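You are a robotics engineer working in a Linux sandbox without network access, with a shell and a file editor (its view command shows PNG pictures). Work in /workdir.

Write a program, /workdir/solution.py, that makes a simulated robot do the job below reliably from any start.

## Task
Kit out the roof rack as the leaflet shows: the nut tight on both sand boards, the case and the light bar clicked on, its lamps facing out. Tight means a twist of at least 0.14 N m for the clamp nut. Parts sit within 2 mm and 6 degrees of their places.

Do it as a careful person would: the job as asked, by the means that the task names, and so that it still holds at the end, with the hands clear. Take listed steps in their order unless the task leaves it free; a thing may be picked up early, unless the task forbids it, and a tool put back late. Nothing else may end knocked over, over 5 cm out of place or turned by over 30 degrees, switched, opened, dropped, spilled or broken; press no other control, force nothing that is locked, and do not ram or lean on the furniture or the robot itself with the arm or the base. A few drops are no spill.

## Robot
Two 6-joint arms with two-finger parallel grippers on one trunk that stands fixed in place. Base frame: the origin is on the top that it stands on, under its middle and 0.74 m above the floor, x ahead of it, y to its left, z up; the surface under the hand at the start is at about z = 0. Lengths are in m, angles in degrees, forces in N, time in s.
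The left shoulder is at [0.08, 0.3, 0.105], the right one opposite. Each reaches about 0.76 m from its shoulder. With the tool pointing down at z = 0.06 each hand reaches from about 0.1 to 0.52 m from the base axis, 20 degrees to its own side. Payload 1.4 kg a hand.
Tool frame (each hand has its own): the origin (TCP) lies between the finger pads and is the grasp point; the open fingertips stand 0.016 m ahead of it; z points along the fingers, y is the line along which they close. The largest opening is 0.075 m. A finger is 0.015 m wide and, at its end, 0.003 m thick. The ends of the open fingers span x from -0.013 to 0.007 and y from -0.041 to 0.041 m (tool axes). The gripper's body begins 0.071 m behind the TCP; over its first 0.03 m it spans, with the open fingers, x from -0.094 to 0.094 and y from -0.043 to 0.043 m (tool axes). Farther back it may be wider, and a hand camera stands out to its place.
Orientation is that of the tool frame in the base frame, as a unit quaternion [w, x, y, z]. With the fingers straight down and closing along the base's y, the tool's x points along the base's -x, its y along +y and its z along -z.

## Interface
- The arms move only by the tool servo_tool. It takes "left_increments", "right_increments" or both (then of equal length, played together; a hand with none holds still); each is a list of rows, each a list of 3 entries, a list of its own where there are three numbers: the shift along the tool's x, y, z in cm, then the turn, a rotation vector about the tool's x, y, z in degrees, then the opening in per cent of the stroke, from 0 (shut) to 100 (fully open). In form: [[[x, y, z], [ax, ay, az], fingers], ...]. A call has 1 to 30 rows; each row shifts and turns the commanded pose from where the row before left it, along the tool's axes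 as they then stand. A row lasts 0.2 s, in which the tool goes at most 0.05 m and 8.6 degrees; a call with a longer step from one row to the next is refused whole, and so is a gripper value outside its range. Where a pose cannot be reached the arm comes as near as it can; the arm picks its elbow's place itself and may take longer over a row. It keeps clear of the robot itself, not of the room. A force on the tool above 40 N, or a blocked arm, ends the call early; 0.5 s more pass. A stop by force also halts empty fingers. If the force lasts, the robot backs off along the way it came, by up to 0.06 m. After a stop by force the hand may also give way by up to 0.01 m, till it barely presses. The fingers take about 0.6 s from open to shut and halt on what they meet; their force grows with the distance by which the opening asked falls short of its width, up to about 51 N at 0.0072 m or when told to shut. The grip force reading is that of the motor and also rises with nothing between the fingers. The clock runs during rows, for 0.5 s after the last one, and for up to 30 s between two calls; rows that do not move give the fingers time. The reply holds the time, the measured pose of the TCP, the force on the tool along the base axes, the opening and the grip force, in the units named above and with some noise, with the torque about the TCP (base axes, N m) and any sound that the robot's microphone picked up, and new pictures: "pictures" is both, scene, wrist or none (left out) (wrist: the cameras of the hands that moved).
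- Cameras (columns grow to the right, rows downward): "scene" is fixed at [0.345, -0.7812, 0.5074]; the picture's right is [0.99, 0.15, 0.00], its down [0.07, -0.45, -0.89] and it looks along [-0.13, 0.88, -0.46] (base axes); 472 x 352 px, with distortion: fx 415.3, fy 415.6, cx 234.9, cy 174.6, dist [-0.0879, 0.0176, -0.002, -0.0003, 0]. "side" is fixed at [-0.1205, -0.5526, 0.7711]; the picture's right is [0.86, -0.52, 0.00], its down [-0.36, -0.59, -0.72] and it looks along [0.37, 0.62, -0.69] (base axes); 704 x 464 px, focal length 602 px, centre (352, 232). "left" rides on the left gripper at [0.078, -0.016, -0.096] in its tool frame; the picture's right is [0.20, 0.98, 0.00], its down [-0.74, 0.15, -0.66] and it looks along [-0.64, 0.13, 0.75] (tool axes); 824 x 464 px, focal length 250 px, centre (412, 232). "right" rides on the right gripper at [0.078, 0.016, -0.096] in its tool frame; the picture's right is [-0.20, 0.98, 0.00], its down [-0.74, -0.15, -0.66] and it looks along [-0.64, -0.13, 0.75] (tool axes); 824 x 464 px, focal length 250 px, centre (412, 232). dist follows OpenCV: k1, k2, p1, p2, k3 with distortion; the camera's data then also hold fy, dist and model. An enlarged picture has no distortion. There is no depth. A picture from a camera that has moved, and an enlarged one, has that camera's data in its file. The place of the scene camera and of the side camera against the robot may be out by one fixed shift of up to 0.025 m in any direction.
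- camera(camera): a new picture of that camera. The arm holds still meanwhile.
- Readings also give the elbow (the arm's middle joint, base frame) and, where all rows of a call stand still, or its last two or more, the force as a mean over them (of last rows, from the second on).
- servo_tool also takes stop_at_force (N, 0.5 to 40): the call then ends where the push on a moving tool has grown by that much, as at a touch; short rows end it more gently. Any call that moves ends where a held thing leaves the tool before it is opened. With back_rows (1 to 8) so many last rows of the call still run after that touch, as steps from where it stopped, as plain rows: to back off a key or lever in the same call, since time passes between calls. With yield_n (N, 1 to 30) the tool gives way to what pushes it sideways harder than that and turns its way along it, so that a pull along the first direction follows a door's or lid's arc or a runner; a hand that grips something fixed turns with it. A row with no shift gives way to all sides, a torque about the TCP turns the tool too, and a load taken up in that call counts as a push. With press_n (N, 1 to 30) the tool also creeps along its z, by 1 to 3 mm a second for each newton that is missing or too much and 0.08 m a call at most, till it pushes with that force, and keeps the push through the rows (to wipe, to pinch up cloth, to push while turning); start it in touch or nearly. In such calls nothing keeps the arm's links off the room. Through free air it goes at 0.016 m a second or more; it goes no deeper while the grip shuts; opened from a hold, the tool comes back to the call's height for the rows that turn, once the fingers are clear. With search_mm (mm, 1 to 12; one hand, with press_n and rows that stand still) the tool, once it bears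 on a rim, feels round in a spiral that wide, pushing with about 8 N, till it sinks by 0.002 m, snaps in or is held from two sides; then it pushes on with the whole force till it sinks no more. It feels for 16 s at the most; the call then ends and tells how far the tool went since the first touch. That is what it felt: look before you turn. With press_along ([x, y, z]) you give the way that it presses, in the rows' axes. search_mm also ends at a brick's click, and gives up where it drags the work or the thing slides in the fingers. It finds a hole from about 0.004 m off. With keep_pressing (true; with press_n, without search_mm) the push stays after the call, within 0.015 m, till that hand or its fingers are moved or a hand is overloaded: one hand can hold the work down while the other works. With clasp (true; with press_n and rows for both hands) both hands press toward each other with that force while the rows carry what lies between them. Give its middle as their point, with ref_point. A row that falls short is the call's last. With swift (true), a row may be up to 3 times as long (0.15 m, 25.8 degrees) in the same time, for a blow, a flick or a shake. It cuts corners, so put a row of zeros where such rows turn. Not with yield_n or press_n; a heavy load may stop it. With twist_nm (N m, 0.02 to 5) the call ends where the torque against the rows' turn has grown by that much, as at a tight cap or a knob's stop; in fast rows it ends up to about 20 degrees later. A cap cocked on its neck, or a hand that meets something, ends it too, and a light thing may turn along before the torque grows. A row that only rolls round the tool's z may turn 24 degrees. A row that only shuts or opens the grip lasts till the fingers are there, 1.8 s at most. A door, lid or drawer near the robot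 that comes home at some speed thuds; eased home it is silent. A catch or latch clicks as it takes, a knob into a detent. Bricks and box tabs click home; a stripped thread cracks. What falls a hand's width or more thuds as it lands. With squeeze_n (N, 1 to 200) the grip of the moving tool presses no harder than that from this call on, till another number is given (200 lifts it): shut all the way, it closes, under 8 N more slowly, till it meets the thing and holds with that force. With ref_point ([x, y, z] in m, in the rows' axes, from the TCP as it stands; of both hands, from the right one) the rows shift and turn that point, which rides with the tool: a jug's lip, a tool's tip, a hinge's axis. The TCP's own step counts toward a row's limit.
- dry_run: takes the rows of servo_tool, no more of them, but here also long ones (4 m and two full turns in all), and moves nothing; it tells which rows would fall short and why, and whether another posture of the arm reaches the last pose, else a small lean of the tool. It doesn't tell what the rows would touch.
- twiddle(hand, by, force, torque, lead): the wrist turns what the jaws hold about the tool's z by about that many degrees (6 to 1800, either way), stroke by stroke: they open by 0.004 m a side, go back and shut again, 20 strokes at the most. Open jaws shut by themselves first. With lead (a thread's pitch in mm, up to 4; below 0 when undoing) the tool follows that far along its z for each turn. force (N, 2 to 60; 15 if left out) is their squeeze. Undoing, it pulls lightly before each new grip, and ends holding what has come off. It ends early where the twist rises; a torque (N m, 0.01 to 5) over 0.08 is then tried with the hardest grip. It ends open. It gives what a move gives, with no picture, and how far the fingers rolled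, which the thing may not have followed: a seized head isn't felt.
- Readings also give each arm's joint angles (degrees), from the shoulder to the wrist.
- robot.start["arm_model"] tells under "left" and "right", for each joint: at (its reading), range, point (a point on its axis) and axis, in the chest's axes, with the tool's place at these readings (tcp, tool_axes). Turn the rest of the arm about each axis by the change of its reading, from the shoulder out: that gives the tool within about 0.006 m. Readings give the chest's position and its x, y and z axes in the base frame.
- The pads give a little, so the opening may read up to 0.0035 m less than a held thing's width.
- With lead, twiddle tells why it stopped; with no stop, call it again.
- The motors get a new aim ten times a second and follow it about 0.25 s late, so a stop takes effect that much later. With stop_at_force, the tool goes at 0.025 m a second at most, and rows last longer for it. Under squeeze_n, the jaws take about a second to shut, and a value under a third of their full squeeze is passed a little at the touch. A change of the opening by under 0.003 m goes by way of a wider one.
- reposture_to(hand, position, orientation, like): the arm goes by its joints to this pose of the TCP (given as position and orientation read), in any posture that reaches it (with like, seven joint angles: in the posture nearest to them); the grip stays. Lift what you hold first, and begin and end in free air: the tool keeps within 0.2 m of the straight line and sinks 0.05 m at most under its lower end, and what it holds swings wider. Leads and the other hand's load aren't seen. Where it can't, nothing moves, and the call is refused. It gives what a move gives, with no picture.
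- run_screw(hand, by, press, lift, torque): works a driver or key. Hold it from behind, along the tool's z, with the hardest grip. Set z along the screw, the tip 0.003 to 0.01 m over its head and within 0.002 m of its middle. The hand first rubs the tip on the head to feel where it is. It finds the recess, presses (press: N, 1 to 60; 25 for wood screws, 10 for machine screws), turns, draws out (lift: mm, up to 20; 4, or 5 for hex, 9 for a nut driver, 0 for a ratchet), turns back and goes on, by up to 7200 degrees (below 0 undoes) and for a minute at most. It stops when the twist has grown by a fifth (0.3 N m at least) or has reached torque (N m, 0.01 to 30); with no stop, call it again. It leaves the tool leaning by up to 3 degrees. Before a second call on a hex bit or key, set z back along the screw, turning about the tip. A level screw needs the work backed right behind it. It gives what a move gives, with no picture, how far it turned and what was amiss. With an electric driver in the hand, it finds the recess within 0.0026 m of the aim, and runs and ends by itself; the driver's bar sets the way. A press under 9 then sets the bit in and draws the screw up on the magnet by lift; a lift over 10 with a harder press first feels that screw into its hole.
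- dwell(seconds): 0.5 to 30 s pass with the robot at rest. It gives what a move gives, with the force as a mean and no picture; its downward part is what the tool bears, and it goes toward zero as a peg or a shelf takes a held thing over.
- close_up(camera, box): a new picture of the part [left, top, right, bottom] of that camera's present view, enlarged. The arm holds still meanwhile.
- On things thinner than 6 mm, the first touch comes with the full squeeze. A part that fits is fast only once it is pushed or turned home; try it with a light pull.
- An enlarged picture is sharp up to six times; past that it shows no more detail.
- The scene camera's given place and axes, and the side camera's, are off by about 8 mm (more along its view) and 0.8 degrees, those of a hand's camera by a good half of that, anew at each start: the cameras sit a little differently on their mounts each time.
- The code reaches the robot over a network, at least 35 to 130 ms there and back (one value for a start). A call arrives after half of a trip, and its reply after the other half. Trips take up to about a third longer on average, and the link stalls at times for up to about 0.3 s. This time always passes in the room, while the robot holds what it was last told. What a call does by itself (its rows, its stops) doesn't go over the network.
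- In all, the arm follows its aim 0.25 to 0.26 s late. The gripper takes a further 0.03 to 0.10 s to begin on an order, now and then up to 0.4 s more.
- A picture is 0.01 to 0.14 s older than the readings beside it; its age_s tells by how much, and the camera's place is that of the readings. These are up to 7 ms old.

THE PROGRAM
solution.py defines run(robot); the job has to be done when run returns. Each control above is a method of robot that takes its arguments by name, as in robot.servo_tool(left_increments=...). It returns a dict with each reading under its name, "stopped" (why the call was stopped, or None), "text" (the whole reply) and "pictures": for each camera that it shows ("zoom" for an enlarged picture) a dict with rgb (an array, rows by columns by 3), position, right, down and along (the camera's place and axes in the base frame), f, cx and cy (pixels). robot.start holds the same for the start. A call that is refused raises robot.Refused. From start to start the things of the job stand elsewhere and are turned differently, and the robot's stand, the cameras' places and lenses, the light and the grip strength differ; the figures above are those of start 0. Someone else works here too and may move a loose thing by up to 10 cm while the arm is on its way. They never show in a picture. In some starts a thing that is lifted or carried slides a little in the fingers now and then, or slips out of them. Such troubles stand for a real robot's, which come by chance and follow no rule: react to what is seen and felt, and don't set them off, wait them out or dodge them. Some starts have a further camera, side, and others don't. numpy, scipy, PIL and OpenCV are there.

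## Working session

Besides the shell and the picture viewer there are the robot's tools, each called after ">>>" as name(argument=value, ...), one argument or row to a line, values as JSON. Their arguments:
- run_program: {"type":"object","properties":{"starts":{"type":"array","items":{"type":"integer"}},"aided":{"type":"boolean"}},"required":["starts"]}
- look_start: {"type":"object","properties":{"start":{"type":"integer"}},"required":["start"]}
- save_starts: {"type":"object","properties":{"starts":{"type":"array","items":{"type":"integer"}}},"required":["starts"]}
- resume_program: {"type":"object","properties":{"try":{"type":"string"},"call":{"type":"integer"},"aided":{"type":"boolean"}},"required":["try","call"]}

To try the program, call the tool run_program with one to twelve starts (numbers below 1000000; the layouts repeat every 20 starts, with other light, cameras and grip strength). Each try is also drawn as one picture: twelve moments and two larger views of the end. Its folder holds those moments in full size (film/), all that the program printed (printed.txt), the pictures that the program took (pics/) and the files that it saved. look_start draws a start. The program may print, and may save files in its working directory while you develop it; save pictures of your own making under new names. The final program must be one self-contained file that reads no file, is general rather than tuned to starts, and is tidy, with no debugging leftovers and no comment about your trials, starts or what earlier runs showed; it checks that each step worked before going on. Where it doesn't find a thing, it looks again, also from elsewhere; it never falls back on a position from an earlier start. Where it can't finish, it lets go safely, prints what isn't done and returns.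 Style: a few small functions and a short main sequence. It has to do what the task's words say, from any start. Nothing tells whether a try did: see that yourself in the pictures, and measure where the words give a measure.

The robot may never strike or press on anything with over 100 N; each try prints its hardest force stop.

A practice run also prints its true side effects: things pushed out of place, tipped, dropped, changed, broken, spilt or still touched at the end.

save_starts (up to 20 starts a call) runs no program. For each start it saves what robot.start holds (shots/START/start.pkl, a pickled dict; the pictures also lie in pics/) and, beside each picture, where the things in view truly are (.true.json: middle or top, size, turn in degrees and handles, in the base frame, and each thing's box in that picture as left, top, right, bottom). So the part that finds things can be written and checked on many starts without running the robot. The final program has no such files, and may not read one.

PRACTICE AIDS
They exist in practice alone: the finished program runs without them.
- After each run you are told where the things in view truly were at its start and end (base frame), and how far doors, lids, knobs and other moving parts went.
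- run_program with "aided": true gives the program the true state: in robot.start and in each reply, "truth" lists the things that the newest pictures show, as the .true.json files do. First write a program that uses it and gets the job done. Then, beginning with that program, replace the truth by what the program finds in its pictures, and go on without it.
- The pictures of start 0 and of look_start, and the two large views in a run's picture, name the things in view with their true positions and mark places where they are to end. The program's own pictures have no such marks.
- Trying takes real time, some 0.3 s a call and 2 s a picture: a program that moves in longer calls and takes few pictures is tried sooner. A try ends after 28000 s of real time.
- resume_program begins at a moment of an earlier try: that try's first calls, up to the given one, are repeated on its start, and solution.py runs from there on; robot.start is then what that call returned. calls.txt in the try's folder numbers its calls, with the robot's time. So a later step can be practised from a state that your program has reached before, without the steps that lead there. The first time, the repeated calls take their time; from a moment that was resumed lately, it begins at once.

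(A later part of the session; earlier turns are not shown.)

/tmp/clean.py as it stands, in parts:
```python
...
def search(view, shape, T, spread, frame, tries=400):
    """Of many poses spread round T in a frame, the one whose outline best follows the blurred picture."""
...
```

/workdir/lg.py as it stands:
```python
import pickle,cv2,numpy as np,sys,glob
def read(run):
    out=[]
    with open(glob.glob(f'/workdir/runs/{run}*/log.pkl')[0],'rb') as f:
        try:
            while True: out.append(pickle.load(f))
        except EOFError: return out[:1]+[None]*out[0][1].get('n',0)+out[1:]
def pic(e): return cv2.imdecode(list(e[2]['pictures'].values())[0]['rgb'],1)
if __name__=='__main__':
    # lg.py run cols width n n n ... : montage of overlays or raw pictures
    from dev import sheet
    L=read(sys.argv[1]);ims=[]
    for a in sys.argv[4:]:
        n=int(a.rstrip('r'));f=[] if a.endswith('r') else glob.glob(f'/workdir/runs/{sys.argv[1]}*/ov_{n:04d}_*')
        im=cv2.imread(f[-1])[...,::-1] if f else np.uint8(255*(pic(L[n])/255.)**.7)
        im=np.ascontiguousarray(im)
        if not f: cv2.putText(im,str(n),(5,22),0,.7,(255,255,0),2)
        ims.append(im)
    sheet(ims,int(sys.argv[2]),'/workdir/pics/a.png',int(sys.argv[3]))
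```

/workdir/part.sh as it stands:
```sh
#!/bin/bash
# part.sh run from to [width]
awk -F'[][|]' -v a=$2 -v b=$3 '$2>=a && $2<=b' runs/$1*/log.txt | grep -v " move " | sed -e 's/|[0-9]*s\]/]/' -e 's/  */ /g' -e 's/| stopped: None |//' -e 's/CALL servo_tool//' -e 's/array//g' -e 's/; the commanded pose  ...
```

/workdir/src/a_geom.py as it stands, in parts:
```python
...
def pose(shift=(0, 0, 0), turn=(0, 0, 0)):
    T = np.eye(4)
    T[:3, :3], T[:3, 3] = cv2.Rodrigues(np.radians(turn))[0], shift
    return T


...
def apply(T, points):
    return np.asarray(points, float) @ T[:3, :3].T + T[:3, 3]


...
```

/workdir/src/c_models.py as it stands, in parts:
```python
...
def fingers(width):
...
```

```bash
cd /workdir; cat src/e_scene.py src/f_plan.py; cat src/z_dev.py
```

```text
# --------------------------------------------------------------- the scene

ARM_ERROR = np.array([.7, .7, .7, 2.5, 2.5, 2.5])


class Scene:
    """What is known of the table: the rack, the leaflets and the parts."""

    def __init__(self, arms):
        self.arms, self.parts = arms, kit()
        self.rack, self.leaflets, self.board_rest, self.sightings, self.room = None, [], [], [], 0

    def things(self, but=None):
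        """The shapes that stand on the table, with their poses."""
        things = [(part.shape, part.pose) for part in self.parts if part.pose is not None]
        things += [(BOARD_REST, board.pose) for board in self.parts[:2]
                   if board.pose is not None and 4 < board.pose[2, 3] < 22 and tilt_of(board.pose) < 5]
        things += [(LEAFLET, T) for T in self.leaflets] + [(TRUNK, np.eye(4))]
        things += [(RACK, self.rack)] if self.rack is not None else []
        return [thing for thing in things if thing[0] is not but]

    def arms_near(self, T):
        return sorted(self.arms, key=lambda arm: np.linalg.norm(T[:2, 3] - arm.base))

    def find_rack(self, shots):
        """Takes the darkest area of the deck's size for the rack, and fits it in each picture."""
        if self.rack is None:
            dark = 0
            for plan, shown in (shot.view(self.things()).from_above() for shot in shots):
                dark += shown * np.sign(np.percentile(plan.mean(2)[shown], 80) - .55 - plan.mean(2))
            deck = cv2.blur(np.clip(dark, -1, 1), (252 // CELL, 162 // CELL)) - (TABLE_GRID[..., 0] < 120)
            guess = upright(*TABLE_GRID.reshape(-1, 3)[deck.argmax(), :2] - (42, -20))
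        else:
            guess = self.rack
        for shot in shots:
            guesses = [guess @ upright(0, 0, 0, yaw) for yaw in (0, -8, 8)]
            view, frame = shot.view(self.things(RACK)), upright(*shot.tool[:3, 3])
            fit = match(view, RACK_ROUGH, guesses, (9, 9, 6, 2.5, 2.5, 4), frame, 1500)
            if fit.share > .7 and fit.support > 200:
                self.sightings.append((shot.arm, shot.joints, inv(shot.tool) @ fit.pose))
        if self.sightings:
            self.calibrate(guess)

    def calibrate(self, guess):
        """Fits the rack's place and the joints' offsets to all sightings of the rack."""
        def misfit(x):
            rack, offsets = upright(*x[:2], 0, x[2]), dict(zip(self.arms, x[3:].reshape(2, 6)))
            misses = [twist(inv(arm.forward(joints + offsets[arm])[0]) @ rack @ inv(seen)) / (1.5, 1.5, 1.5, .5, .5, .5)
                      for arm, joints, seen in self.sightings]
            return np.r_[np.ravel(misses), x[3:] / np.tile(ARM_ERROR, 2)]

        x = least_squares(misfit, np.r_[guess[:2, 3], yaw_of(guess), np.zeros(12)], loss="soft_l1", f_scale=2).x
        self.rack = upright(*x[:2], 0, x[2])
        for arm, offsets in zip(self.arms, x[3:].reshape(2, 6)):
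            arm.offsets = offsets

    def find_leaflets(self, shots):
        """Fits leaning sheets along the back of the table."""
        guesses = [self.rack @ upright(215, y) for y in range(-150, 800, 90)]
        fits = [match(view, LEAFLET, guesses, (20, 35, 3, 1, 1, 4), tries=500)
                for view in (shot.view([(RACK, self.rack)]) for shot in shots)]
        for fit in sorted(fits, key=evidence, reverse=True):
            if evidence(fit) > 20 and all(apart(fit.pose, other) > 380 for other in self.leaflets):
                self.leaflets.append(upright(*fit.pose[:2, 3], 0, yaw_of(fit.pose)))

    def ground(self, points):
        """The height of the deck or the table under the points."""
        return DECK * (np.abs(apply(inv(self.rack), points)[..., :2] - (42, -20)) < (84, 129)).all(-1)

    def spot(self, shots, parts):
        """Gives each of the parts the best of its fits in the pictures, and notes where the table is bare."""
        fits, grid = {part: [] for part in parts}, TABLE_GRID.copy()
        if any(part.fallen for part in parts):
            grid[..., 2] += self.ground(grid)
        for part in parts:
            part.pose = None
        for shot in shots:
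            view = shot.view(self.things())
            plan, shown = view.from_above(grid)
            edges = cv2.morphologyEx(cv2.medianBlur(plan, 5), cv2.MORPH_GRADIENT, np.ones((3, 3))).max(2) > .2
            self.room = np.maximum(self.room, CELL * cv2.distanceTransform(np.uint8(shown & ~edges), cv2.DIST_L2, 3))
            for part in parts:
                fits[part] += [fit for at in hints(part, plan, shown) if (fit := self.fit(part, view, at))]
        for part in parts:
            for fit in sorted(fits[part], key=evidence, reverse=True):
                if self.vacant(part, fit.pose) and all(apart(fit.pose, T) > 20 for T in part.mistaken):
                    part.pose = fit.pose
                    break

    def fit(self, part, view, at):
        """A part's fit near a hint, if it is a fair one. On the deck it may lean on something."""
        ground, length = self.ground(at[:3, 3]), part.size[0]
        yaws = range(0, 360 // len(part.turns), 180 if length > 100 else 45) if length > 25 or part.fallen else [0]
        guesses = [at @ upright(0, 0, ground * 1.1, yaw) @ rest for rest in part.rests for yaw in yaws]
        spread, restarts = ((7, 7, 5, 10, 10, 14), 40) if ground else ((7, 7, 2, 1, 1, 14), 0)
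        fit = match(view, part.shape, guesses, spread, tries=300, restarts=restarts)
        grey = part.tones or view.tone_at(apply(fit.pose, circle(14, 12)), YELLOW) < .9
        return fit if fit.share > .78 and fit.seen > .45 and grey else None

    def bare_spots(self, part, rest, near):
        """Poses at which a part has room to rest, the nearest first."""
        cells = TABLE_GRID[::18, ::18][self.room[::18, ::18] > 25]
        spots = [upright(x, y, 0, yaw) @ rest for x, y, _ in cells for yaw in range(0, 360, 60)
                 if 150 < x < 480 and abs(y) < 560 and all(np.hypot(*arm.base - (x, y)) > 190 for arm in self.arms)]
        things = self.things(part.shape) + self.board_rest
        for spot in sorted(spots, key=lambda spot: apart(spot, near)):
            skin = apply(spot, part.shape.skin)
            room = self.room[tuple(((skin - TABLE_GRID[0, 0])[:, :2] // CELL).astype(int).T)].min()
            if room > 12 and all(shape.distance(apply(inv(T), skin)) > 15 for shape, T in things):
                yield spot

    def vacant(self, part, at):
        """Whether nothing stands at a pose that could be taken for the part: another part, or the ring for the nut."""
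        middle = apply(at, [part.shape.bounds.mean(0)])
        others = [other for other in self.parts if other is not part and other.pose is not None]
        return ((part.tones or apart(at, self.rack @ upright(*RING)) > 20)
                and all(other.shape.distance(apply(inv(other.pose), middle)) > (.5 if other.done else 10) for other in others))


def hints(part, plan, shown):
    """Where a part may be: at blobs of its tones or, without tones, at rings."""
    length, width, height = part.size
    if not part.tones:
        return rounds(plan, shown, (9.5, 4.3), 6 if part.fallen else 4)
    return [at for tone in part.tones for at, extent in blobs(plan, shown, tone, int(width + height + 12), 3)
            if .4 * length < extent < 1.3 * length + 2 * height]


# ---------------------------------------------------------------- planning

CARRY, TIP = 135, 15.7
PARK = -50, 280, 200, 0, 15
GAPS = 22, 18, 14, 10
Plan = namedtuple("Plan", "score arm grasp width goal")
GIVES = sorted(product(range(-24, 25, 6), range(0, 13, 2)), key=lambda give: abs(give[0] + 1) + 2 * give[1])


def clearance(things, tool, opening, held=None):
    """How near the hand and its load come to the things."""
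    points = [fingers(round(opening)).skin, WRIST.skin] + ([apply(held.pose, held.part.shape.skin)] if held else [])
    points = apply(tool, np.vstack(points))
    table = (points[:, 2] + 5 - np.linalg.norm(points - tool[:3, 3], axis=1) / 10).min()
    return min(table, *(shape.distance(apply(inv(T), points)) for shape, T in things))


def widest(things, tool, width):
    """The opening of the fingers round a part of this width, as wide as the things near by allow."""
    openings = [min(width + extra, STROKE) for extra in GAPS]
    return next((opening for opening in openings if clearance(things, tool, opening) > 3), openings[-1])


def ascent(arm, T):
    """Stations from a pose up to the carrying height, leaning and drawing in or out where the arm must."""
    stations, given, radial = [], np.zeros(2), upright(*T[:3, 3], arm.bearing(T))
    for rise in np.arange(0, max(CARRY - T[2, 3], 0) + 15, 20):
        for shift, lean in given + GIVES:
            joints = arm.solve(radial @ pose((shift, 0, rise), (0, -lean, 0)) @ inv(radial) @ T, .3)
            if joints is not None and (arm.room(joints) > 10 or not rise):
                stations.append(joints)
                given = np.array([shift, lean])
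                break
    return stations


def travel(scene, arm, T):
    """Takes the tool up, over everything and down to a pose, with the other arm out of the way."""
    for other in scene.arms:
        if other is not arm and apart(other.tool, other.polar(*PARK)) > 40:
            cross(scene, other, other.polar(*PARK))
    cross(scene, arm, T)


def cross(scene, arm, T):
    up, down, things = ascent(arm, arm.tool) or [arm.joints], ascent(arm, T)[::-1], scene.things()
    if not down:
        raise Trouble("a pose is out of reach")
    ends = [(arm.bearing(E) * arm.inward, wrap(yaw_of(E @ DOWN) - arm.bearing(E)) * arm.inward) for E in (arm.tool, T)]
    detours = [[]] + [[arm.solve(arm.polar(bearing, radius, z, np.clip(roll, -105, 105), 12)) for bearing, roll in ends]
                      for radius, z in ((300, 170), (240, 190), (170, 190))]
    routes = [[up[-1], *detour, down[0]] for detour in detours if all(joints is not None for joints in detour)]
    margins = [min(22, *(min(clearance(things, arm.pose_at(joints), arm.width, arm.held), arm.room(joints) + 10)
                         for joints in arm.path(route[1:], 10, route[0]))) for route in routes]
    for _, route in sorted(zip(margins, routes), key=lambda pair: -pair[0]):
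        if arm.passes(stations := up[1:] + route[1:] + down[1:]):
            return arm.move(stations)
    arm.bar(down[-1])
    raise Trouble(f"the {arm.side} arm has no free way")


def outlook(scene, arm, target, distance, rolls):
    """A pose of the tool that points at a target from a distance, as upright as can be, with the earliest roll.

    If it can, the camera looks past the robot's own body."""
    bearing, radius = arm.bearing(target) * arm.inward, np.linalg.norm(target[:2, 3] - arm.base)
    for margin, lean, roll in product((20, -np.inf), (0, 15, -15, 30, -30, 45), rolls):
        T = backed(arm.polar(bearing, radius, target[2, 3], roll, lean), distance)
        if (TRUNK.distance(np.linspace((T @ arm.mount)[:3, 3], target[:3, 3], 12)) > margin
                and arm.solve(T, 5) is not None and clearance(scene.things(), T, STROKE) > 15):
            return T
    return None


def ways_to_hold(arms, part):
    """The grips on a part at each lean of the hand; those that were used before score less."""
    leans = sorted({side * lean for side in (1, -1) for lean in part.leans})
    for yaws, width, height, along, merit in part.grips:
        rolled = np.degrees(np.arctan2(*part.pose[2, 1::-1])) if len(yaws) > 2 and tilt_of(part.pose) > 7 else 0
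        for arm, yaw, lean in product(arms, yaws, leans):
            pads = upright(along, 0, height + 5 + 4 * abs(np.sin(np.radians(lean))), yaw + rolled)
            reach = TIP - (5 if abs(lean) < 40 else 4 if abs(lean) == 90 else 1.5)
            grasp = backed(pads @ pose(turn=(0, lean, 0)) @ DOWN, reach)
            used = sum(plan.arm is arm and off(plan.grasp, grasp).max() < 4 for plan in part.used)
            yield Plan(merit - 3 * used, arm, grasp, width, None)


def rated(scene, part, plans, at, setting):
    """The plans whose hand can take a part from a pose or set it there; the best keep far from things and limits."""
    things, kept = scene.things(part.shape), []
    for plan in plans:
        T = at @ plan.grasp
        if tilt_of(T @ DOWN) > 52:
            continue
        ends = T, raised(T, 32) if setting else backed(T, part.over)
        stations = list(takewhile(lambda joints: joints is not None, map(plan.arm.solve, ends)))
        if len(stations) == 2 and (clear := min(clearance(things, end, plan.width + 9) for end in ends)) > 1:
            clear = clear if setting else max(0, clearance(things, T, min(plan.width + GAPS[0], STROKE)))
            low_view = max(0, T[2, 3] + 60 - (T @ plan.arm.mount)[2, 3]) / (4 if setting else 10)
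            strain = tilt_of(T @ DOWN) / 12 + (stations[0][5] / 100) ** 2 + low_view
            score = min(clear, 7) + min(18, *map(plan.arm.slack, stations)) / 3 - strain
            kept.append(plan._replace(score=plan.score + score, goal=at if setting else plan.goal))
    return kept


def best_of(plans):
    return max(plans, key=lambda plan: plan.score, default=Plan(-np.inf, *[None] * 4))


def plan_move(scene, part, goals):
    """The best way to take a part to one of the goals, or else to a bare spot from which it can be taken there.

    A toppled part is first stood up on a bare spot; failing that, it is laid down where that can be done."""
    ways, at = list(ways_to_hold(scene.arms, part)), levelled(part.pose)
    at = raised(at, max(0, -apply(at, part.shape.skin)[:, 2].min()))
    picks, toppled = rated(scene, part, ways, at, False), tilt_of(at) > 30
    best = best_of(plan for goal in goals if not toppled for plan in rated(scene, part, picks, goal, True))
    if best.score > 12 or not picks:
        return best
    stops = [(np.eye(4), [plan for goal in goals for plan in rated(scene, part, ways, goal, True)], 6)]
    if toppled:
        stops += [(part.shape.lying(twist(at)[3:]), [way for way in ways if tilt_of(way.grasp @ DOWN) < 50], 20)]
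    for rest, onward, cost in stops:
        for tried, spot in enumerate(islice(scene.bare_spots(part, rest, at), 300)):
            if best.score > 22 - cost - tried / 10:
                break
            first = best_of(rated(scene, part, picks, spot, True))
            if first.score - cost > best.score:
                second = best_of(rated(scene, part, onward, spot, False))
                best = best_of([best, first._replace(score=min(first.score, second.score) - cost)])
    return best


# ======================= development only =======================
import pickle as _pickle, time as _time, traceback as _tb, os as _os, json as _json
np.set_printoptions(precision=1, suppress=True, linewidth=220)
_CFG = {}
_DEV = dict(n=0, k=0, t0=_time.time(), view=None)


def _log(*a):
    with open('log.txt', 'a') as f:
        print(f"[{_DEV['n']}|{_time.time() - _DEV['t0']:.0f}s]", *a, file=f)


def _pack(r):
    r = dict(r)
    r['pictures'] = {k: {**p, 'rgb': cv2.imencode('.png', p['rgb'])[1]} for k, p in r.get('pictures', {}).items()}
    return r


def _unpack(r):
    r = dict(r)
    r['pictures'] = {k: {**p, 'rgb': cv2.imdecode(p['rgb'], 1)} for k, p in r.get('pictures', {}).items()}
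    return r


def _read(path):
    out = []
    with open(path, 'rb') as f:
        try:
            while True: out.append(_pickle.load(f))
        except EOFError: return out


class _Done(BaseException): pass


class _Robot:
    def __init__(s, robot, replay=()):
        s.real, s.replay, s.f = robot, list(replay), open('log.pkl', 'wb')
        s.Refused = robot.Refused if robot else RuntimeError
        s.start = _unpack(s.replay.pop(0)[2]) if s.replay else robot.start
        _pickle.dump(('start', {'n': _DEV['n']}, _pack(s.start)), s.f)

    def __getattr__(s, name):
        def call(**kw):
            _DEV['n'] += 1
            if s.replay:
                nm, _, r = s.replay.pop(0)
                if nm != name: raise RuntimeError(f'replay diverged at {_DEV["n"]}: {nm} vs {name}')
                r = _unpack(r)
            elif s.real is None: raise _Done()
            else: r = getattr(s.real, name)(**kw)
            _pickle.dump((name, kw, _pack(r)), s.f); s.f.flush()
            _DEV['reply'] = r
            for t in r.get('truth') or (): _DEV.setdefault('truth', {})[t['name'], round(t['centre'][0] * 25), round(t['centre'][1] * 25)] = _DEV['n'], t
            extra = {k: v for k, v in kw.items() if 'increments' not in k and k not in ('camera', 'box', 'press_along') and (k, v) != ('seconds', .5)}
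            if extra or r.get('stopped') or 'heard' in r['text'] or 'reach' in r['text']:
                keep = [l for l in r['text'].split('\n') if not l.startswith(('left_', 'right_', 'chest', 'time:')) and 'joints allow' not in l]
                _log('   CALL', name, extra, 't', r.get('time'), [(r[h + '_position'], r[h + '_wrist_force'], r[h + '_torque'][2], r[h + '_joint angles'][-1]) for h in ('left', 'right') if h + '_increments' in kw and name != 'dry_run'], '| stopped:', r.get('stopped'), '|', ' / '.join(keep)[:700])
            return r
        return call


def _overlay(view, shape, T, tag):
    im = np.ascontiguousarray((255 * (view.rgb / 255.) ** .7).astype(np.uint8))
    l = Outline(view, shape, T)
    if len(l.point):
        o, suit = l.crossings(2); ok = ((np.abs(o) < 1.2) & (suit > .15)).any(1)
        for p, good in zip(l.pixel, ok):
            cv2.circle(im, tuple(int(round(c)) for c in p * 16), 20, (0, 255, 0) if good else (255, 0, 255), -1, cv2.LINE_AA, 4)
    cv2.putText(im, f"{_DEV['n']} {tag}", (5, 22), 0, .7, (255, 255, 0), 2)
    cv2.imwrite(f"ov_{_DEV['n']:04d}_{tag}.jpg", im[..., ::-1])


def _trace(name, show):
    inner = globals()[name]
    def outer(*a, **k):
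        try: r = inner(*a, **k)
        except Trouble as e:
            _log('  !', name, e); raise
        show(r, *a, **k)
        return r
    globals()[name] = outer


def _keep(r, view, shape, *a, **k):
    _DEV['last'] = (view, shape, r)


def _fit(tag):
    v, shape, f = _DEV['last']; _overlay(v, shape, f.pose, tag)
    return f'{tag} share {f.share:.2f} n {f.support:.0f} seen {f.seen:.2f}'


def _brief(T): return None if T is None else twist(T)


_trace('refine', _keep); _trace('match', _keep)
_trace('measure', lambda r, sc, arm, part, *a, **k: _log('  ', _fit('measure'), _brief(_DEV['last'][2].pose), r))
_trace('look_at_load', lambda r, sc, arm, *a: _log('  ', _fit('load'), 'tool in part', twist(inv(arm.held.pose) @ DOWN), 'w', round(arm.width, 1)))
_trace('look_at_rack', lambda r, sc, arm, near: _sys._getframe(2).f_code.co_name == 'inspect' and _log('  ', _fit('rack')))
_trace('look_at_place', lambda r, sc, arm, place: _log('  ', _fit('rack'), twist(inv(sc.rack @ place) @ r), *(['LOAD AT', twist(inv(r) @ arm.tool @ arm.held.pose)] if arm.held else [])))
import sys as _sys
_trace('off', lambda r, T, goal: _sys._getframe(2).f_code.co_name in ('pick', 'align', 'sits') and _log('     off', twist(inv(goal) @ T)))
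_trace('plan_move', lambda p, sc, part, goals: _log('PLAN', part.name, _brief(part.pose), round(p.score, 1), p.arm and (p.arm.side, twist(p.grasp @ DOWN), _brief(p.goal))))
_trace('survey', lambda r, sc: _log('SURVEY rack', _brief(sc.rack), 'sightings', [sum(s[0] is a for s in sc.sightings) for a in sc.arms], [a.offsets for a in sc.arms], [twist(T)[[0, 1, 5]] for T in sc.leaflets], *[f'\n     {p.name} {_brief(p.pose)}' for p in sc.parts]))
for _n in ('find', 'put_down', 'let_go', 'travel', 'pick', 'seat', 'sits', 'set_aside', 'inspect', 'tighten'):
    _trace(_n, lambda r, *a, _n=_n: _n in ('travel', 'let_go', 'find') or _log(' =', _n, getattr(r, 'side', r) if r is not None else ''))
_settle, _move = Arm.settle, Arm.move


def _dev_move(arm, stations, stride=8, start=None):
    _move(arm, stations, stride, start)
    if stride < 5:
        aim = arm.pose_at(stations[-1])
        _log('       move', stride, 'miss', (arm.tool - aim)[:3, 3])


Arm.move = _dev_move
_run, _mount = run, mount


def mount(scene, part):
    state = dict(scene={k: v for k, v in vars(scene).items() if k not in ('arms', 'parts', 'sightings', 'board_rest')}, board_rest=[T for _, T in scene.board_rest],
                 sightings=[(a.side, j, T) for a, j, T in scene.sightings],
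                 arms=[{k: getattr(a, k) for k in ('offsets', 'joints', 'width', 'opening', 'mount')} for a in scene.arms],
                 parts=[{k: getattr(p, k) for k in ('pose', 'done', 'mistaken', 'fallen', 'looks', 'searches')} for p in scene.parts])
    try: _pickle.dump(state, open(f"snap_{_DEV['n']}.pkl", 'wb'))
    except Exception as e: _log('snap failed', e)
    _log('#### MOUNT', part.name)
    return _mount(scene, part)


def _restore(scene):
    state = _pickle.load(open(f"{_CFG['run']}/snap_{_CFG['snap']}.pkl", 'rb'))
    vars(scene).update(state['scene']); scene.board_rest = [(BOARD_REST, T) for T in state['board_rest']]
    scene.sightings = [([a for a in scene.arms if a.side == h][0], j, T) for h, j, T in state['sightings']]
    for o, d in zip(scene.arms + scene.parts, state['arms'] + state['parts']): vars(o).update(d)


def run(robot):
    replay = []
    if 'run' in _CFG:
        L = _read(_CFG['run'] + '/log.pkl'); first = L[0][1].get('n', 0); n = _DEV['n'] = _CFG.get('snap', 0)
        replay = L[:1] + L[1 + n - first:1 + _CFG.get('upto', n) - first]
        if n: globals()['survey'] = _restore
    try: _run(_Robot(robot, replay))
    except _Done: pass
    except Exception:
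        _log(_tb.format_exc()); print(_tb.format_exc()[-600:])
    _log('END', _DEV.get('reply', {}).get('time'))
```

```bash
cd /workdir; for s in 86 96 99 81; do echo "=== $s"; grep "MOUNT\|PLAN\|  !\|END" runs/029_start$s/log.txt | cut -c1-220; done
```

```text
=== 86
[85|620s] #### MOUNT first sand board
[90|655s] PLAN first sand board [331.2 210.   10.   -1.8  -0.3 169.5] 26.1 ('left', array([  0. ,  -0. ,  12.7,   0. ,  -0. , 180. ]), array([305.7,  31.7,  34. ,   0. ,   0. ,  88.6]))
[106|691s]   ! travel the first sand board slipped out of the fingers
[106|691s]   ! seat the first sand board slipped out of the fingers
[106|691s] #### MOUNT first sand board
[111|705s] PLAN first sand board [325.7 202.7  12.5  -0.3   0.6  24.3] 28.7 ('left', array([-0. ,  0. , 12.7,  0. , -0. ,  0. ]), array([305.7,  31.7,  34. ,  -0. ,  -0. , -91.4]))
[158|824s] #### MOUNT second sand board
[163|840s] PLAN second sand board [342.  263.6  10.9   0.7  -1.4 171.8] 31.1 ('left', array([  2.2,  -0. ,  13.3,  18.8,  -0. , 179. ]), array([305.7,  31.7,  40. ,   0. ,   0. ,  88.6]))
[272|1135s]   ! seat the left arm was stopped: stopped in row 1 (left hand): the force on the tool passed its limit at 40 N (the readings are from after the stop); the commanded pose is now the measured one
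[281|1165s] #### MOUNT second sand board
[286|1178s] PLAN second sand board [195.5  97.5   9.4   1.1   0.3 118.9] 30.8 ('right', array([ -2.2,   0. ,  13.3,   0. , -12. ,   0. ]), array([305.7,  31.7,  40. ,   0. ,   0. ,  88.6]))
[333|1293s] END None
=== 96
[83|619s] #### MOUNT first sand board
[89|667s] PLAN first sand board [213.2  91.9  11.9   0.1   0.3 172.5] 29.9 ('right', array([-0. ,  0. , 12.7,  0. , -0. ,  0. ]), array([ 297.8, -124.1,   34. ,    0. ,    0. ,   88.2]))
[106|717s]   ! travel the first sand board slipped out of the fingers
[106|717s]   ! seat the first sand board slipped out of the fingers
[106|717s] #### MOUNT first sand board
[113|734s] PLAN first sand board [ 342.6 -130.7   29.     0.2   -0.6   79.1] 20.5 ('right', array([-0. ,  0. , 17.2,  0. , -0. ,  0. ]), array([ 297.8, -124.1,   34. ,    0. ,    0. ,   88.2]))
[150|815s] #### MOUNT second sand board
[156|842s] PLAN second sand board [219.6 149.7  11.8   0.2   0.2 172.1] 29.6 ('left', array([  4. ,  -0. ,  13.4,  34.3,  -0. , 176.7]), array([ 297.8, -124.1,   40. ,    0. ,    0. ,   88.2]))
[200|954s] END None
=== 99
[83|644s] #### MOUNT first sand board
[88|690s] PLAN first sand board [393.   50.3  12.1   0.1  -0.3 171.1] 22.5 ('right', array([  2.2,  -0. ,  13.3,  18.8,  -0. , 179. ]), array([ 300.5, -163.5,   34. ,    0. ,    0. ,  -89.2]))
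[129|790s] #### MOUNT second sand board
[135|812s] PLAN second sand board [402.1 107.3  11.4  -0.6   0.1 171. ] 25.3 ('left', array([  4. ,  -0. ,  13.4,  34.3,  -0. , 176.7]), array([ 300.5, -163.5,   40. ,    0. ,    0. ,   90.8]))
[293|1195s]   ! seat the second sand board does not go onto its mount
[302|1219s] #### MOUNT second sand board
[307|1232s] PLAN second sand board [265.5  97.4  -1.5   0.    0.1 120.1] 16.0 ('right', array([ -2.2,   0. ,  17.8,   0. , -12. ,   0. ]), array([ 300.5, -163.5,   40. ,    0. ,    0. ,   90.8]))
[346|1328s] END None
=== 81
[84|631s] #### MOUNT first sand board
[89|664s] PLAN first sand board [386.7 134.6  11.9   0.   -0.3  22.9] 28.6 ('left', array([ -2.2,   0. ,  13.3,   0. , -12. ,   0. ]), array([287.3, -70.2,  34. ,  -0. ,  -0. , -91.7]))
[130|766s] #### MOUNT second sand board
[136|781s] PLAN second sand board [363.9 188.7  11.8   0.2  -0.2  22.9] 30.9 ('left', array([ -2.2,   0. ,  13.3,   0. , -12. ,   0. ]), array([287.3, -70.2,  40. ,  -0. ,  -0. , -91.7]))
[264|1113s] END None
```

```bash
cd /workdir; ./part.sh 029_start86 158 275 190
```

```text
[158] measure share 1.00 n 108 seen 0.80 [305.2 31.1 36. -0.7 -0.3 -91.4] True
[158] off [-0.8 0.6 0.4 0.1 -0.1 0.1]
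[158] = sits True
[158] #### MOUNT second sand board
[163] measure share 1.00 n 142 seen 0.89 [342. 263.6 10.9 0.7 -1.4 171.8] True
[163] = inspect left
[163] PLAN second sand board [342. 263.6 10.9 0.7 -1.4 171.8] 31.1 ('left', ([ 2.2, -0. , 13.3, 18.8, -0. , 179. ]), ([305.7, 31.7, 40. , 0. , 0. , 88.6]))
[166] measure share 1.00 n 113 seen 1.00 [343.7 262.4 11.3 0.7 -1.1 171.7] True
[166] off [-0.6 2.2 -9. 0.1 -0.3 -1.1]
[174] CALL dwell {'seconds': 0.7} t 300.4 []  
[175] measure share 1.00 n 108 seen 1.00 [343.6 263. 11.4 0.6 -1. 172. ] True
[175] off [ 1.1 0.1 0.1 -0. 0.2 0.2]
[177]  {'squeeze_n': 30} t 304.8 [([0.3225, 0.2718, 0.023], [-0.4, -0.8, 2.4], 0.02, 1.0)]  
[180] load share 1.00 n 86 seen 0.73 tool in part [ 3. -0. 13.3 19.5 -0.6 178.8] w 31.7
[180] = pick 
[183] load share 0.98 n 64 seen 0.56 tool in part [ 2.9 -0. 13.2 19.5 -0.6 178.8] w 31.7
[185] rack share 0.94 n 339 seen 0.36 [-2.4 1.5 1.1 0.3 0.5 -0.2] LOAD AT [ 2.1 -6. 40.7 -1.2 -0.2 0.3]
[185] off [ 2.1 -6. 19.7 -1.2 -0.2 0.3]
[190] CALL dwell {'seconds': 0.7} t 323.2 []  
[191] load share 0.98 n 72 seen 0.66 tool in part [ 2.8 -0. 13. 19.5 -0.6 178.8] w 31.7
[193] rack share 0.88 n 346 seen 0.41 [-1.9 1. 1.1 0.2 0.6 0. ] LOAD AT [-0.3 0.3 20.9 0.5 -0.1 -0.2]
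[193] off [-0.3 0.3 -0.1 0.5 -0.1 -0.2]
[193] off [-0.3 0.3 -0.1 0.5 -0.1 -0.2]
[194]  {'press_n': 5} t 328.6 [([0.2961, 0.0519, 0.0571], [0.7, -2.8, 5.9], 0.03, -41.3)]  
[196] load share 1.00 n 64 seen 0.58 tool in part [ 2.8 -0. 13. 19.4 -0.6 178.8] w 31.7
[198] rack share 0.87 n 356 seen 0.46 [-2.3 1.2 0.4 0.1 0.5 0.1] LOAD AT [ 0.5 -0.1 5.2 0.4 0.1 -0.1]
[199]  {'press_n': 9} t 335.1 [([0.2959, 0.0521, 0.0566], [2.6, -3.3, 10.0], 0.02, -41.3)]  
[201] load share 0.98 n 63 seen 0.58 tool in part [ 2.8 -0. 13. 19.4 -0.6 178.8] w 31.7
[203] rack share 0.88 n 356 seen 0.47 [-2.1 1.3 0.4 0.2 0.5 0. ] LOAD AT [ 0.3 -0. 4.8 0.1 0.5 -0.1]
[204]  {'press_n': 1} t 340.1 [([0.296, 0.0521, 0.0569], [-2.9, 0.5, 5.5], -0.01, -41.3)]  
[208] load share 0.91 n 68 seen 0.68 tool in part [ 2.8 -0. 13.1 19.6 -0.6 178.7] w 31.7
[210] rack share 0.89 n 343 seen 0.39 [-1.7 0.7 1.3 0.3 0.6 0.1] LOAD AT [ 0.2 -0.4 29.1 0.4 -0.2 -0.4]
[210] off [ 0.2 -0.4 8.1 0.4 -0.2 -0.4]
[217] load share 0.98 n 72 seen 0.67 tool in part [ 2.8 -0. 13. 19.5 -0.6 178.7] w 31.7
[219] rack share 0.88 n 348 seen 0.41 [-2. 1.1 0.8 0.1 0.6 0.1] LOAD AT [ 0.5 0.5 21.7 0.1 0.1 0.2]
[219] off [0.5 0.5 0.7 0.1 0.1 0.2]
[219] off [0.5 0.5 0.7 0.1 0.1 0.2]
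[220]  {'press_n': 5} t 361.8 [([0.2965, 0.0522, 0.057], [1.9, -3.9, 7.4], 0.04, -41.1)]  
[222] load share 1.00 n 63 seen 0.59 tool in part [ 2.8 -0. 13. 19.4 -0.6 178.8] w 31.7
[224] rack share 0.87 n 355 seen 0.47 [-2. 0.8 0.5 0.1 0.5 0.1] LOAD AT [ 0.4 -0.3 5.2 -0.1 0.6 0.1]
[225]  {'press_n': 9} t 368.4 [([0.2963, 0.0523, 0.056], [0.2, -2.1, 10.2], 0.0, -41.1)]  
[227] load share 0.99 n 63 seen 0.58 tool in part [ 2.8 -0. 13. 19.4 -0.6 178.8] w 31.8
[229] rack share 0.88 n 355 seen 0.47 [-2. 0.8 0.4 0.1 0.5 0. ] LOAD AT [ 0.3 -0.3 4.6 -0.6 1.2 0.1]
[230]  {'press_n': 1} t 373.3 [([0.2964, 0.0523, 0.0561], [-2.5, 0.7, 4.5], -0.01, -41.1)]  
[234] load share 1.00 n 75 seen 0.68 tool in part [ 2.8 -0. 13.1 19.6 -0.6 178.7] w 31.8
[236] rack share 0.90 n 365 seen 0.41 [-1.6 1.1 1.7 0.4 0.7 -0. ] LOAD AT [ 2.1 1.3 29.2 0.3 -0.1 0. ]
[236] off [ 2.1 1.3 8.2 0.3 -0.1 0. ]
[244] load share 1.00 n 74 seen 0.67 tool in part [ 2.8 -0. 13.1 19.6 -0.6 178.7] w 31.8
[246] rack share 0.90 n 345 seen 0.39 [-1.3 0.6 1. 0.2 0.5 -0. ] LOAD AT [-2. -0.1 26.3 -0.2 0.8 -0.1]
[246] off [-2. -0.1 5.3 -0.2 0.8 -0.1]
[252] off [-1.8 -1.5 3.6 -0.4 0.8 -0. ]
[254] load share 0.99 n 62 seen 0.54 tool in part [ 2.8 -0. 13. 19.6 -0.6 178.7] w 31.8
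[256] rack share 0.91 n 338 seen 0.39 [-1.1 0.1 0.5 0. 0.2 0.1] LOAD AT [-1.8 -1.3 24.8 -0.1 1.3 -0.1]
[256] off [-1.8 -1.3 3.8 -0.1 1.3 -0.1]
[262] off [-1.3 -1.2 1.5 -0.2 0.3 0. ]
[264] load share 1.00 n 61 seen 0.53 tool in part [ 2.8 -0. 13. 19.8 -0.6 178.7] w 31.6
[266] rack share 0.89 n 339 seen 0.39 [-0.9 0.4 0. -0. -0.1 0.1] LOAD AT [-1.4 -1.5 23. -0.1 0.5 0.2]
[266] off [-1.4 -1.5 2. -0.1 0.5 0.2]
[272]  {} t 430.9 [([0.2959, 0.0518, 0.0513], [-1.8, 0.6, 0.5], 0.0, -41.2)] | stopped: stopped in row 1 (left hand): the force on the tool passed its limit at 40 N (the readings are from af
[272] ! seat the left arm was stopped: stopped in row 1 (left hand): the force on the tool passed its limit at 40 N (the readings are from after the stop)
[275] load share 0.96 n 83 seen 0.72 tool in part [ 2.3 -0. 10.8 17.5 -0.6 179. ] w 31.6
```

```bash
cd /workdir; awk -F'[][|]' '$2>=230 && $2<=280' runs/029_start86/log.txt | cut -c1-330; grep -n "^2[3-7][0-9]" runs/029_start86/calls.txt | cut -c1-200 | sed -n 1,60p
```

```text
[230|1018s]    CALL servo_tool {'press_n': 1} t 373.3 [([0.2964, 0.0523, 0.0561], [-2.5, 0.7, 4.5], -0.01, -41.1)] | stopped: None | 
[231|1020s]        move 3 miss [ -0.2   0.8 -13.5]
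[232|1021s]        move 3 miss [-1.3  2.1 -2.8]
[234|1025s]    load share 1.00 n 75 seen 0.68 tool in part [  2.8  -0.   13.1  19.6  -0.6 178.7] w 31.8
[236|1029s]    rack share 0.90 n 365 seen 0.41 [-1.6  1.1  1.7  0.4  0.7 -0. ] LOAD AT [ 2.1  1.3 29.2  0.3 -0.1  0. ]
[236|1029s]      off [ 2.1  1.3  8.2  0.3 -0.1  0. ]
[237|1033s]        move 1.5 miss [ 0.5 -2.6 10.1]
[238|1036s]        move 1.5 miss [-0.4 -1.4  5.4]
[239|1040s]        move 1.5 miss [-0.2 -1.4  5.4]
[240|1043s]        move 1.5 miss [-0.1 -1.3  5.1]
[241|1046s]        move 1.5 miss [ 0.  -1.4  5. ]
[242|1049s]        move 1.5 miss [ 0.2 -1.5  4.6]
[244|1054s]    load share 1.00 n 74 seen 0.67 tool in part [  2.8  -0.   13.1  19.6  -0.6 178.7] w 31.8
[246|1058s]    rack share 0.90 n 345 seen 0.39 [-1.3  0.6  1.   0.2  0.5 -0. ] LOAD AT [-2.  -0.1 26.3 -0.2  0.8 -0.1]
[246|1058s]      off [-2.  -0.1  5.3 -0.2  0.8 -0.1]
[247|1062s]        move 1.5 miss [ 0.  -1.8  4.6]
[248|1065s]        move 1.5 miss [ 0.3 -1.9  4.4]
[249|1068s]        move 1.5 miss [ 0.5 -1.7  4.2]
[250|1070s]        move 1.5 miss [ 0.6 -2.   4.4]
[251|1073s]        move 1.5 miss [ 0.8 -1.8  4. ]
[252|1076s]        move 1.5 miss [ 1.4 -1.6  3.6]
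[252|1076s]      off [-1.8 -1.5  3.6 -0.4  0.8 -0. ]
[254|1080s]    load share 0.99 n 62 seen 0.54 tool in part [  2.8  -0.   13.   19.6  -0.6 178.7] w 31.8
[256|1084s]    rack share 0.91 n 338 seen 0.39 [-1.1  0.1  0.5  0.   0.2  0.1] LOAD AT [-1.8 -1.3 24.8 -0.1  1.3 -0.1]
[256|1084s]      off [-1.8 -1.3  3.8 -0.1  1.3 -0.1]
[257|1087s]        move 1.5 miss [ 1.2 -1.6  3.2]
[258|1090s]        move 1.5 miss [ 1.4 -1.7  2.6]
[259|1094s]        move 1.5 miss [ 1.3 -1.5  1.7]
[260|1097s]        move 1.5 miss [ 1.3 -1.4  1.5]
[261|1100s]        move 1.5 miss [ 1.2 -1.3  1.5]
[262|1104s]        move 1.5 miss [ 1.1 -1.3  1.5]
[262|1104s]      off [-1.3 -1.2  1.5 -0.2  0.3  0. ]
[264|1108s]    load share 1.00 n 61 seen 0.53 tool in part [  2.8  -0.   13.   19.8  -0.6 178.7] w 31.6
[266|1113s]    rack share 0.89 n 339 seen 0.39 [-0.9  0.4  0.  -0.  -0.1  0.1] LOAD AT [-1.4 -1.5 23.  -0.1  0.5  0.2]
[266|1113s]      off [-1.4 -1.5  2.  -0.1  0.5  0.2]
[267|1117s]        move 1.5 miss [ 1.2 -1.1  1.8]
[268|1121s]        move 1.5 miss [ 1.5 -0.8  2. ]
[269|1125s]        move 1.5 miss [ 1.3 -1.1  1.9]
[270|1129s]        move 1.5 miss [ 1.2 -0.6  1.7]
[271|1133s]        move 1.5 miss [ 1.  -0.7  1.8]
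[272|1135s]    CALL servo_tool {} t 430.9 [([0.2959, 0.0518, 0.0513], [-1.8, 0.6, 0.5], 0.0, -41.2)] | stopped: stopped in row 1 (left hand): the force on the tool passed its limit at 40 N (the readings are from after the stop); the commanded pose is now the measured one | stops so far: 1, the hardest at 40 N / stopped in row 1 
[272|1135s]   ! seat the left arm was stopped: stopped in row 1 (left hand): the force on the tool passed its limit at 40 N (the readings are from after the stop); the commanded pose is now the measured one
[275|1149s]    load share 0.96 n 83 seen 0.72 tool in part [  2.3  -0.   10.8  17.5  -0.6 179. ] w 31.6
[276|1152s]        move 1.5 miss [ 1.1 -0.3  1.6]
[277|1158s]    CALL servo_tool {'press_n': 3} t 440.2 [([0.1872, 0.1175, 0.0176], [-1.7, -0.9, 4.6], 0.05, -1.5)] | stopped: None | stops so far: 1, the hardest at 40 N
[278|1160s]    CALL servo_tool {'press_n': 1} t 441.6 [([0.1871, 0.1175, 0.0177], [-0.2, -0.1, 4.3], 0.01, -1.5)] | stopped: None | stops so far: 1, the hardest at 40 N
[280|1164s]        move 3 miss [ -1.8   2.4 -10. ]
230:230 373.3 s servo_tool
231:231 374.8 s servo_tool
232:232 375.6 s servo_tool
233:233 376.7 s dwell
234:234 376.8 s close_up
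235:235 378.1 s dwell
236:236 378.2 s close_up
237:237 380.6 s servo_tool
238:238 382.2 s servo_tool
239:239 384.0 s servo_tool
240:240 385.9 s servo_tool
241:241 387.7 s servo_tool
242:242 389.6 s servo_tool
243:243 390.7 s dwell
244:244 390.8 s close_up
245:245 392.1 s dwell
246:246 392.2 s close_up
247:247 394.5 s servo_tool
248:248 396.3 s servo_tool
249:249 398.1 s servo_tool
250:250 399.9 s servo_tool
251:251 401.8 s servo_tool
252:252 403.6 s servo_tool
253:253 404.7 s dwell
254:254 404.8 s close_up
255:255 406.2 s dwell
256:256 406.3 s close_up
257:257 408.5 s servo_tool
258:258 410.3 s servo_tool
259:259 412.2 s servo_tool
260:260 414.0 s servo_tool
261:261 416.0 s servo_tool
262:262 418.0 s servo_tool
263:263 419.1 s dwell
264:264 419.2 s close_up
265:265 420.5 s dwell
266:266 420.6 s close_up
267:267 422.9 s servo_tool
268:268 424.7 s servo_tool
269:269 426.6 s servo_tool
270:270 428.4 s servo_tool
271:271 430.2 s servo_tool
272:272 430.9 s servo_tool
273:273 434.6 s servo_tool
274:274 435.6 s dwell
275:275 435.8 s close_up
276:276 437.6 s servo_tool
277:277 440.2 s servo_tool
278:278 441.6 s servo_tool
279:279 443.1 s servo_tool
```

```bash
cd /workdir; python3 lg.py 029_start86 3 520 227 234r 244r 246r 264r 275r; ./part.sh 029_start99 135 215 170 | grep -v "off\b" | head -50
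```

```text
[135] measure share 1.00 n 154 seen 1.00 [402.1 107.3 11.4 -0.6 0.1 171. ] True
[135] = inspect left
[135] PLAN second sand board [402.1 107.3 11.4 -0.6 0.1 171. ] 25.3 ('left', ([ 4. , -0. , 13.4, 34.3, -0. , 176.7]), ([ 300.5, -163.5, 40. , 0. , 0. , 90.8]))
[138] measure share 1.00 n 97 seen 1.00 [403.4 107.5 12.3 -0. -0.4 171.2] True
[143] measure share 1.00 n 95 seen 1.00 [403.6 107.6 12.1 -0.1 -0.4 171.2] True
[145]  {'squeeze_n': 30} t 257.9 [([0.3937, 0.1036, 0.0251], [0.2, 0.4, 1.5], 0.01, 20.7)]  
[148] CALL dwell {'seconds': 0.7} t 261.2 []  
[149] load share 1.00 n 77 seen 0.74 tool in part [ 4.1 0. 13. -34. 0.1 -176.7] w 31.5
[149] = pick 
[152] CALL dwell {'seconds': 0.7} t 268.9 []  
[153] load share 0.99 n 60 seen 0.59 tool in part [ 3.9 0. 12.8 -34.2 0.1 -176.7] w 31.5
[155] rack share 0.94 n 317 seen 0.37 [-0.2 1.2 0.1 0.1 0.4 -0.1] LOAD AT [ 0.1 -3.8 48.2 -1.2 0.8 0.7]
[160] load share 1.00 n 66 seen 0.68 tool in part [ 3.8 -0. 12.7 -34.2 0.1 -176.7] w 31.5
[162] rack share 0.93 n 316 seen 0.38 [ 1. -1.1 0.4 -0.1 0.5 0.2] LOAD AT [-0.7 1.9 18. 0.2 -0.1 -0.1]
[170] load share 1.00 n 67 seen 0.68 tool in part [ 3.8 -0. 12.7 34.2 -0.1 176.7] w 31.5
[172] rack share 0.97 n 322 seen 0.38 [ 0.5 -0.9 0.3 -0.1 0.5 0.2] LOAD AT [ 1.5 0.6 21.4 0.1 -0.3 -0. ]
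[176]  {'press_n': 5} t 303.8 [([0.2916, -0.1604, 0.0578], [2.8, -7.0, 6.3], 0.03, -25.8)]  
[178] load share 0.99 n 47 seen 0.48 tool in part [ 3.7 -0. 12.7 34.1 -0.1 176.7] w 31.5
[180] rack share 0.93 n 326 seen 0.45 [ 0.3 -1. -0. -0.2 0.4 0.3] LOAD AT [ 1. -0.4 5.3 0.3 0.4 0. ]
[181]  {'press_n': 9} t 309.7 [([0.2914, -0.1605, 0.0571], [2.6, -4.6, 9.7], 0.04, -25.8)]  
[183] load share 0.99 n 47 seen 0.47 tool in part [ 3.8 -0. 12.7 34.1 -0.1 176.7] w 31.5
[185] rack share 0.92 n 308 seen 0.43 [-0.1 -0.9 -0.6 -0.1 0.3 0.3] LOAD AT [ 1.2 -0.4 5.3 -0.1 1.3 -0. ]
[186]  {'press_n': 1} t 314.0 [([0.2915, -0.1605, 0.0573], [-1.1, 2.3, 3.7], 0.01, -25.8)]  
[190] load share 1.00 n 56 seen 0.54 tool in part [ 3.8 -0. 12.7 34.3 -0.1 176.7] w 31.5
[192] rack share 0.94 n 298 seen 0.37 [ 0.6 -0.8 0.8 -0.2 0.4 0.2] LOAD AT [ 1.4 -1.2 22.9 0.4 0.2 0.1]
[199]  {'press_n': 5} t 334.0 [([0.2923, -0.163, 0.0695], [2.9, -6.1, 8.1], 0.0, -25.9)]  
[201] load share 1.00 n 56 seen 0.54 tool in part [ 3.8 -0. 12.7 34.3 -0.1 176.7] w 31.5
[203] rack share 0.94 n 301 seen 0.37 [ 0.6 -0.8 -0.2 -0.1 0.4 0.2] LOAD AT [-2.1 -1.4 17.1 -0.1 0.7 -0.1]
[204]  {'press_n': 1} t 338.3 [([0.2925, -0.1632, 0.0694], [2.6, -4.3, 6.2], 0.03, -25.9)]  
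[208] load share 1.00 n 58 seen 0.56 tool in part [ 3.8 -0. 12.7 34.3 -0.1 176.7] w 31.5
[210] rack share 0.97 n 314 seen 0.37 [ 0.7 -0.8 0.3 0. 0.4 0.2] LOAD AT [-2.7 -2.9 32.1 0. 0.5 -0.1]
[215] load share 1.00 n 66 seen 0.68 tool in part [ 3.8 -0. 12.7 34.2 -0.1 176.7] w 31.5
```

View /workdir/pics/a.png

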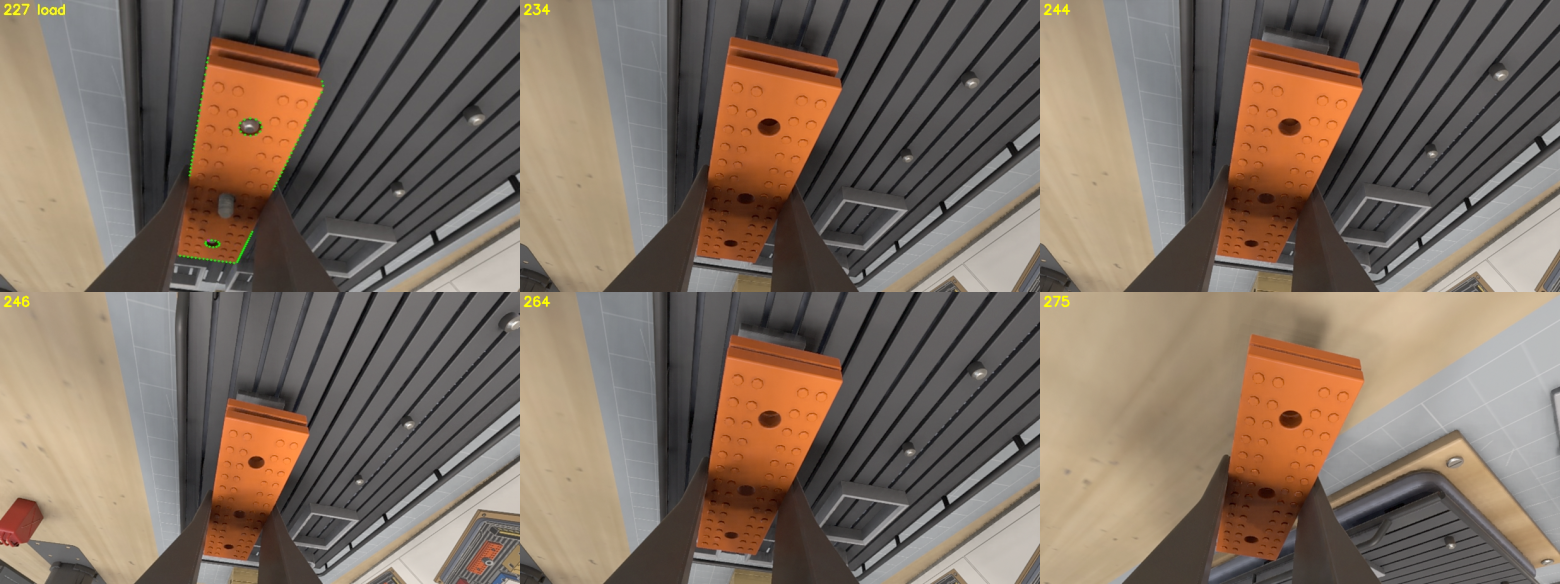

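```bash
cd /workdir; cat > t66.py <<'E'
import re,glob,sys
import numpy as np
exec(open('src/a_geom.py').read()); exec(open('src/c_models.py').read())
for f in sorted(glob.glob(f'runs/{sys.argv[1]}*/log.txt')):
    part=None; press=None; out=[]
    for l in open(f):
        if 'MOUNT' in l: part=l.split('MOUNT')[1].split()[0]
        if m:=re.search(r"'press_n': (\d+)",l): press=int(m[1])
        if m:=re.search(r"tool in part \[(.*?)\]",l): g=np.array(m[1].split(),float)
        if (m:=re.search(r"LOAD AT \[(.*?)\]",l)):
            if press in(5,9) and part in('first','second'):
                T=pose(g[:3],g[3:])@pose(turn=(0,180,0))
                low=-apply(T,fingers(32).skin)[:,2].min()
                v=np.array(m[1].split(),float)
                out.append(f"{part[0]}{press} low {low:.1f} z {v[2]:.1f}")
            press=None
    print(f[9:16],' | '.join(out[:6]))
E
python3 t66.py 029
```

```text
start67 f5 low 4.2 z 0.8 | s5 low 5.8 z 7.4 | s9 low 5.8 z 6.1
start70 f5 low 4.3 z 1.2 | s5 low 4.8 z 6.4
start73 f5 low -2.6 z 0.2 | s5 low 3.9 z 5.6 | s9 low 3.9 z 4.2
start78 f5 low 4.6 z 1.9 | s5 low 5.1 z 6.5
start79 f5 low 3.2 z 0.0 | s5 low 7.9 z 8.3 | s9 low 7.8 z 5.8
start81 f5 low 3.9 z 0.8 | s5 low 5.5 z 6.4 | s9 low 5.6 z 6.4 | s5 low 5.6 z 6.4 | s9 low 5.6 z 6.3 | s5 low 5.6 z 7.0
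start83 f5 low 4.0 z 1.1 | s5 low 3.3 z 4.4
start86 f5 low -1.9 z -0.0 | s5 low 3.7 z 5.2 | s9 low 3.7 z 4.8 | s5 low 3.7 z 5.2 | s9 low 3.7 z 4.6 | s5 low 4.8 z 0.1
start87 f5 low 3.3 z 0.3 | s5 low 6.1 z 7.5
start96 f5 low -0.6 z 0.8 | s5 low 0.1 z 1.4
start98 f5 low 3.6 z 0.6 | s5 low 2.4 z 4.0
start99 f5 low 3.4 z 0.6 | s5 low 4.1 z 5.3 | s9 low 4.1 z 5.3 | s5 low 4.1 z 17.1 | s5 low 4.2 z 5.3 | s9 low 4.1 z 5.1
```

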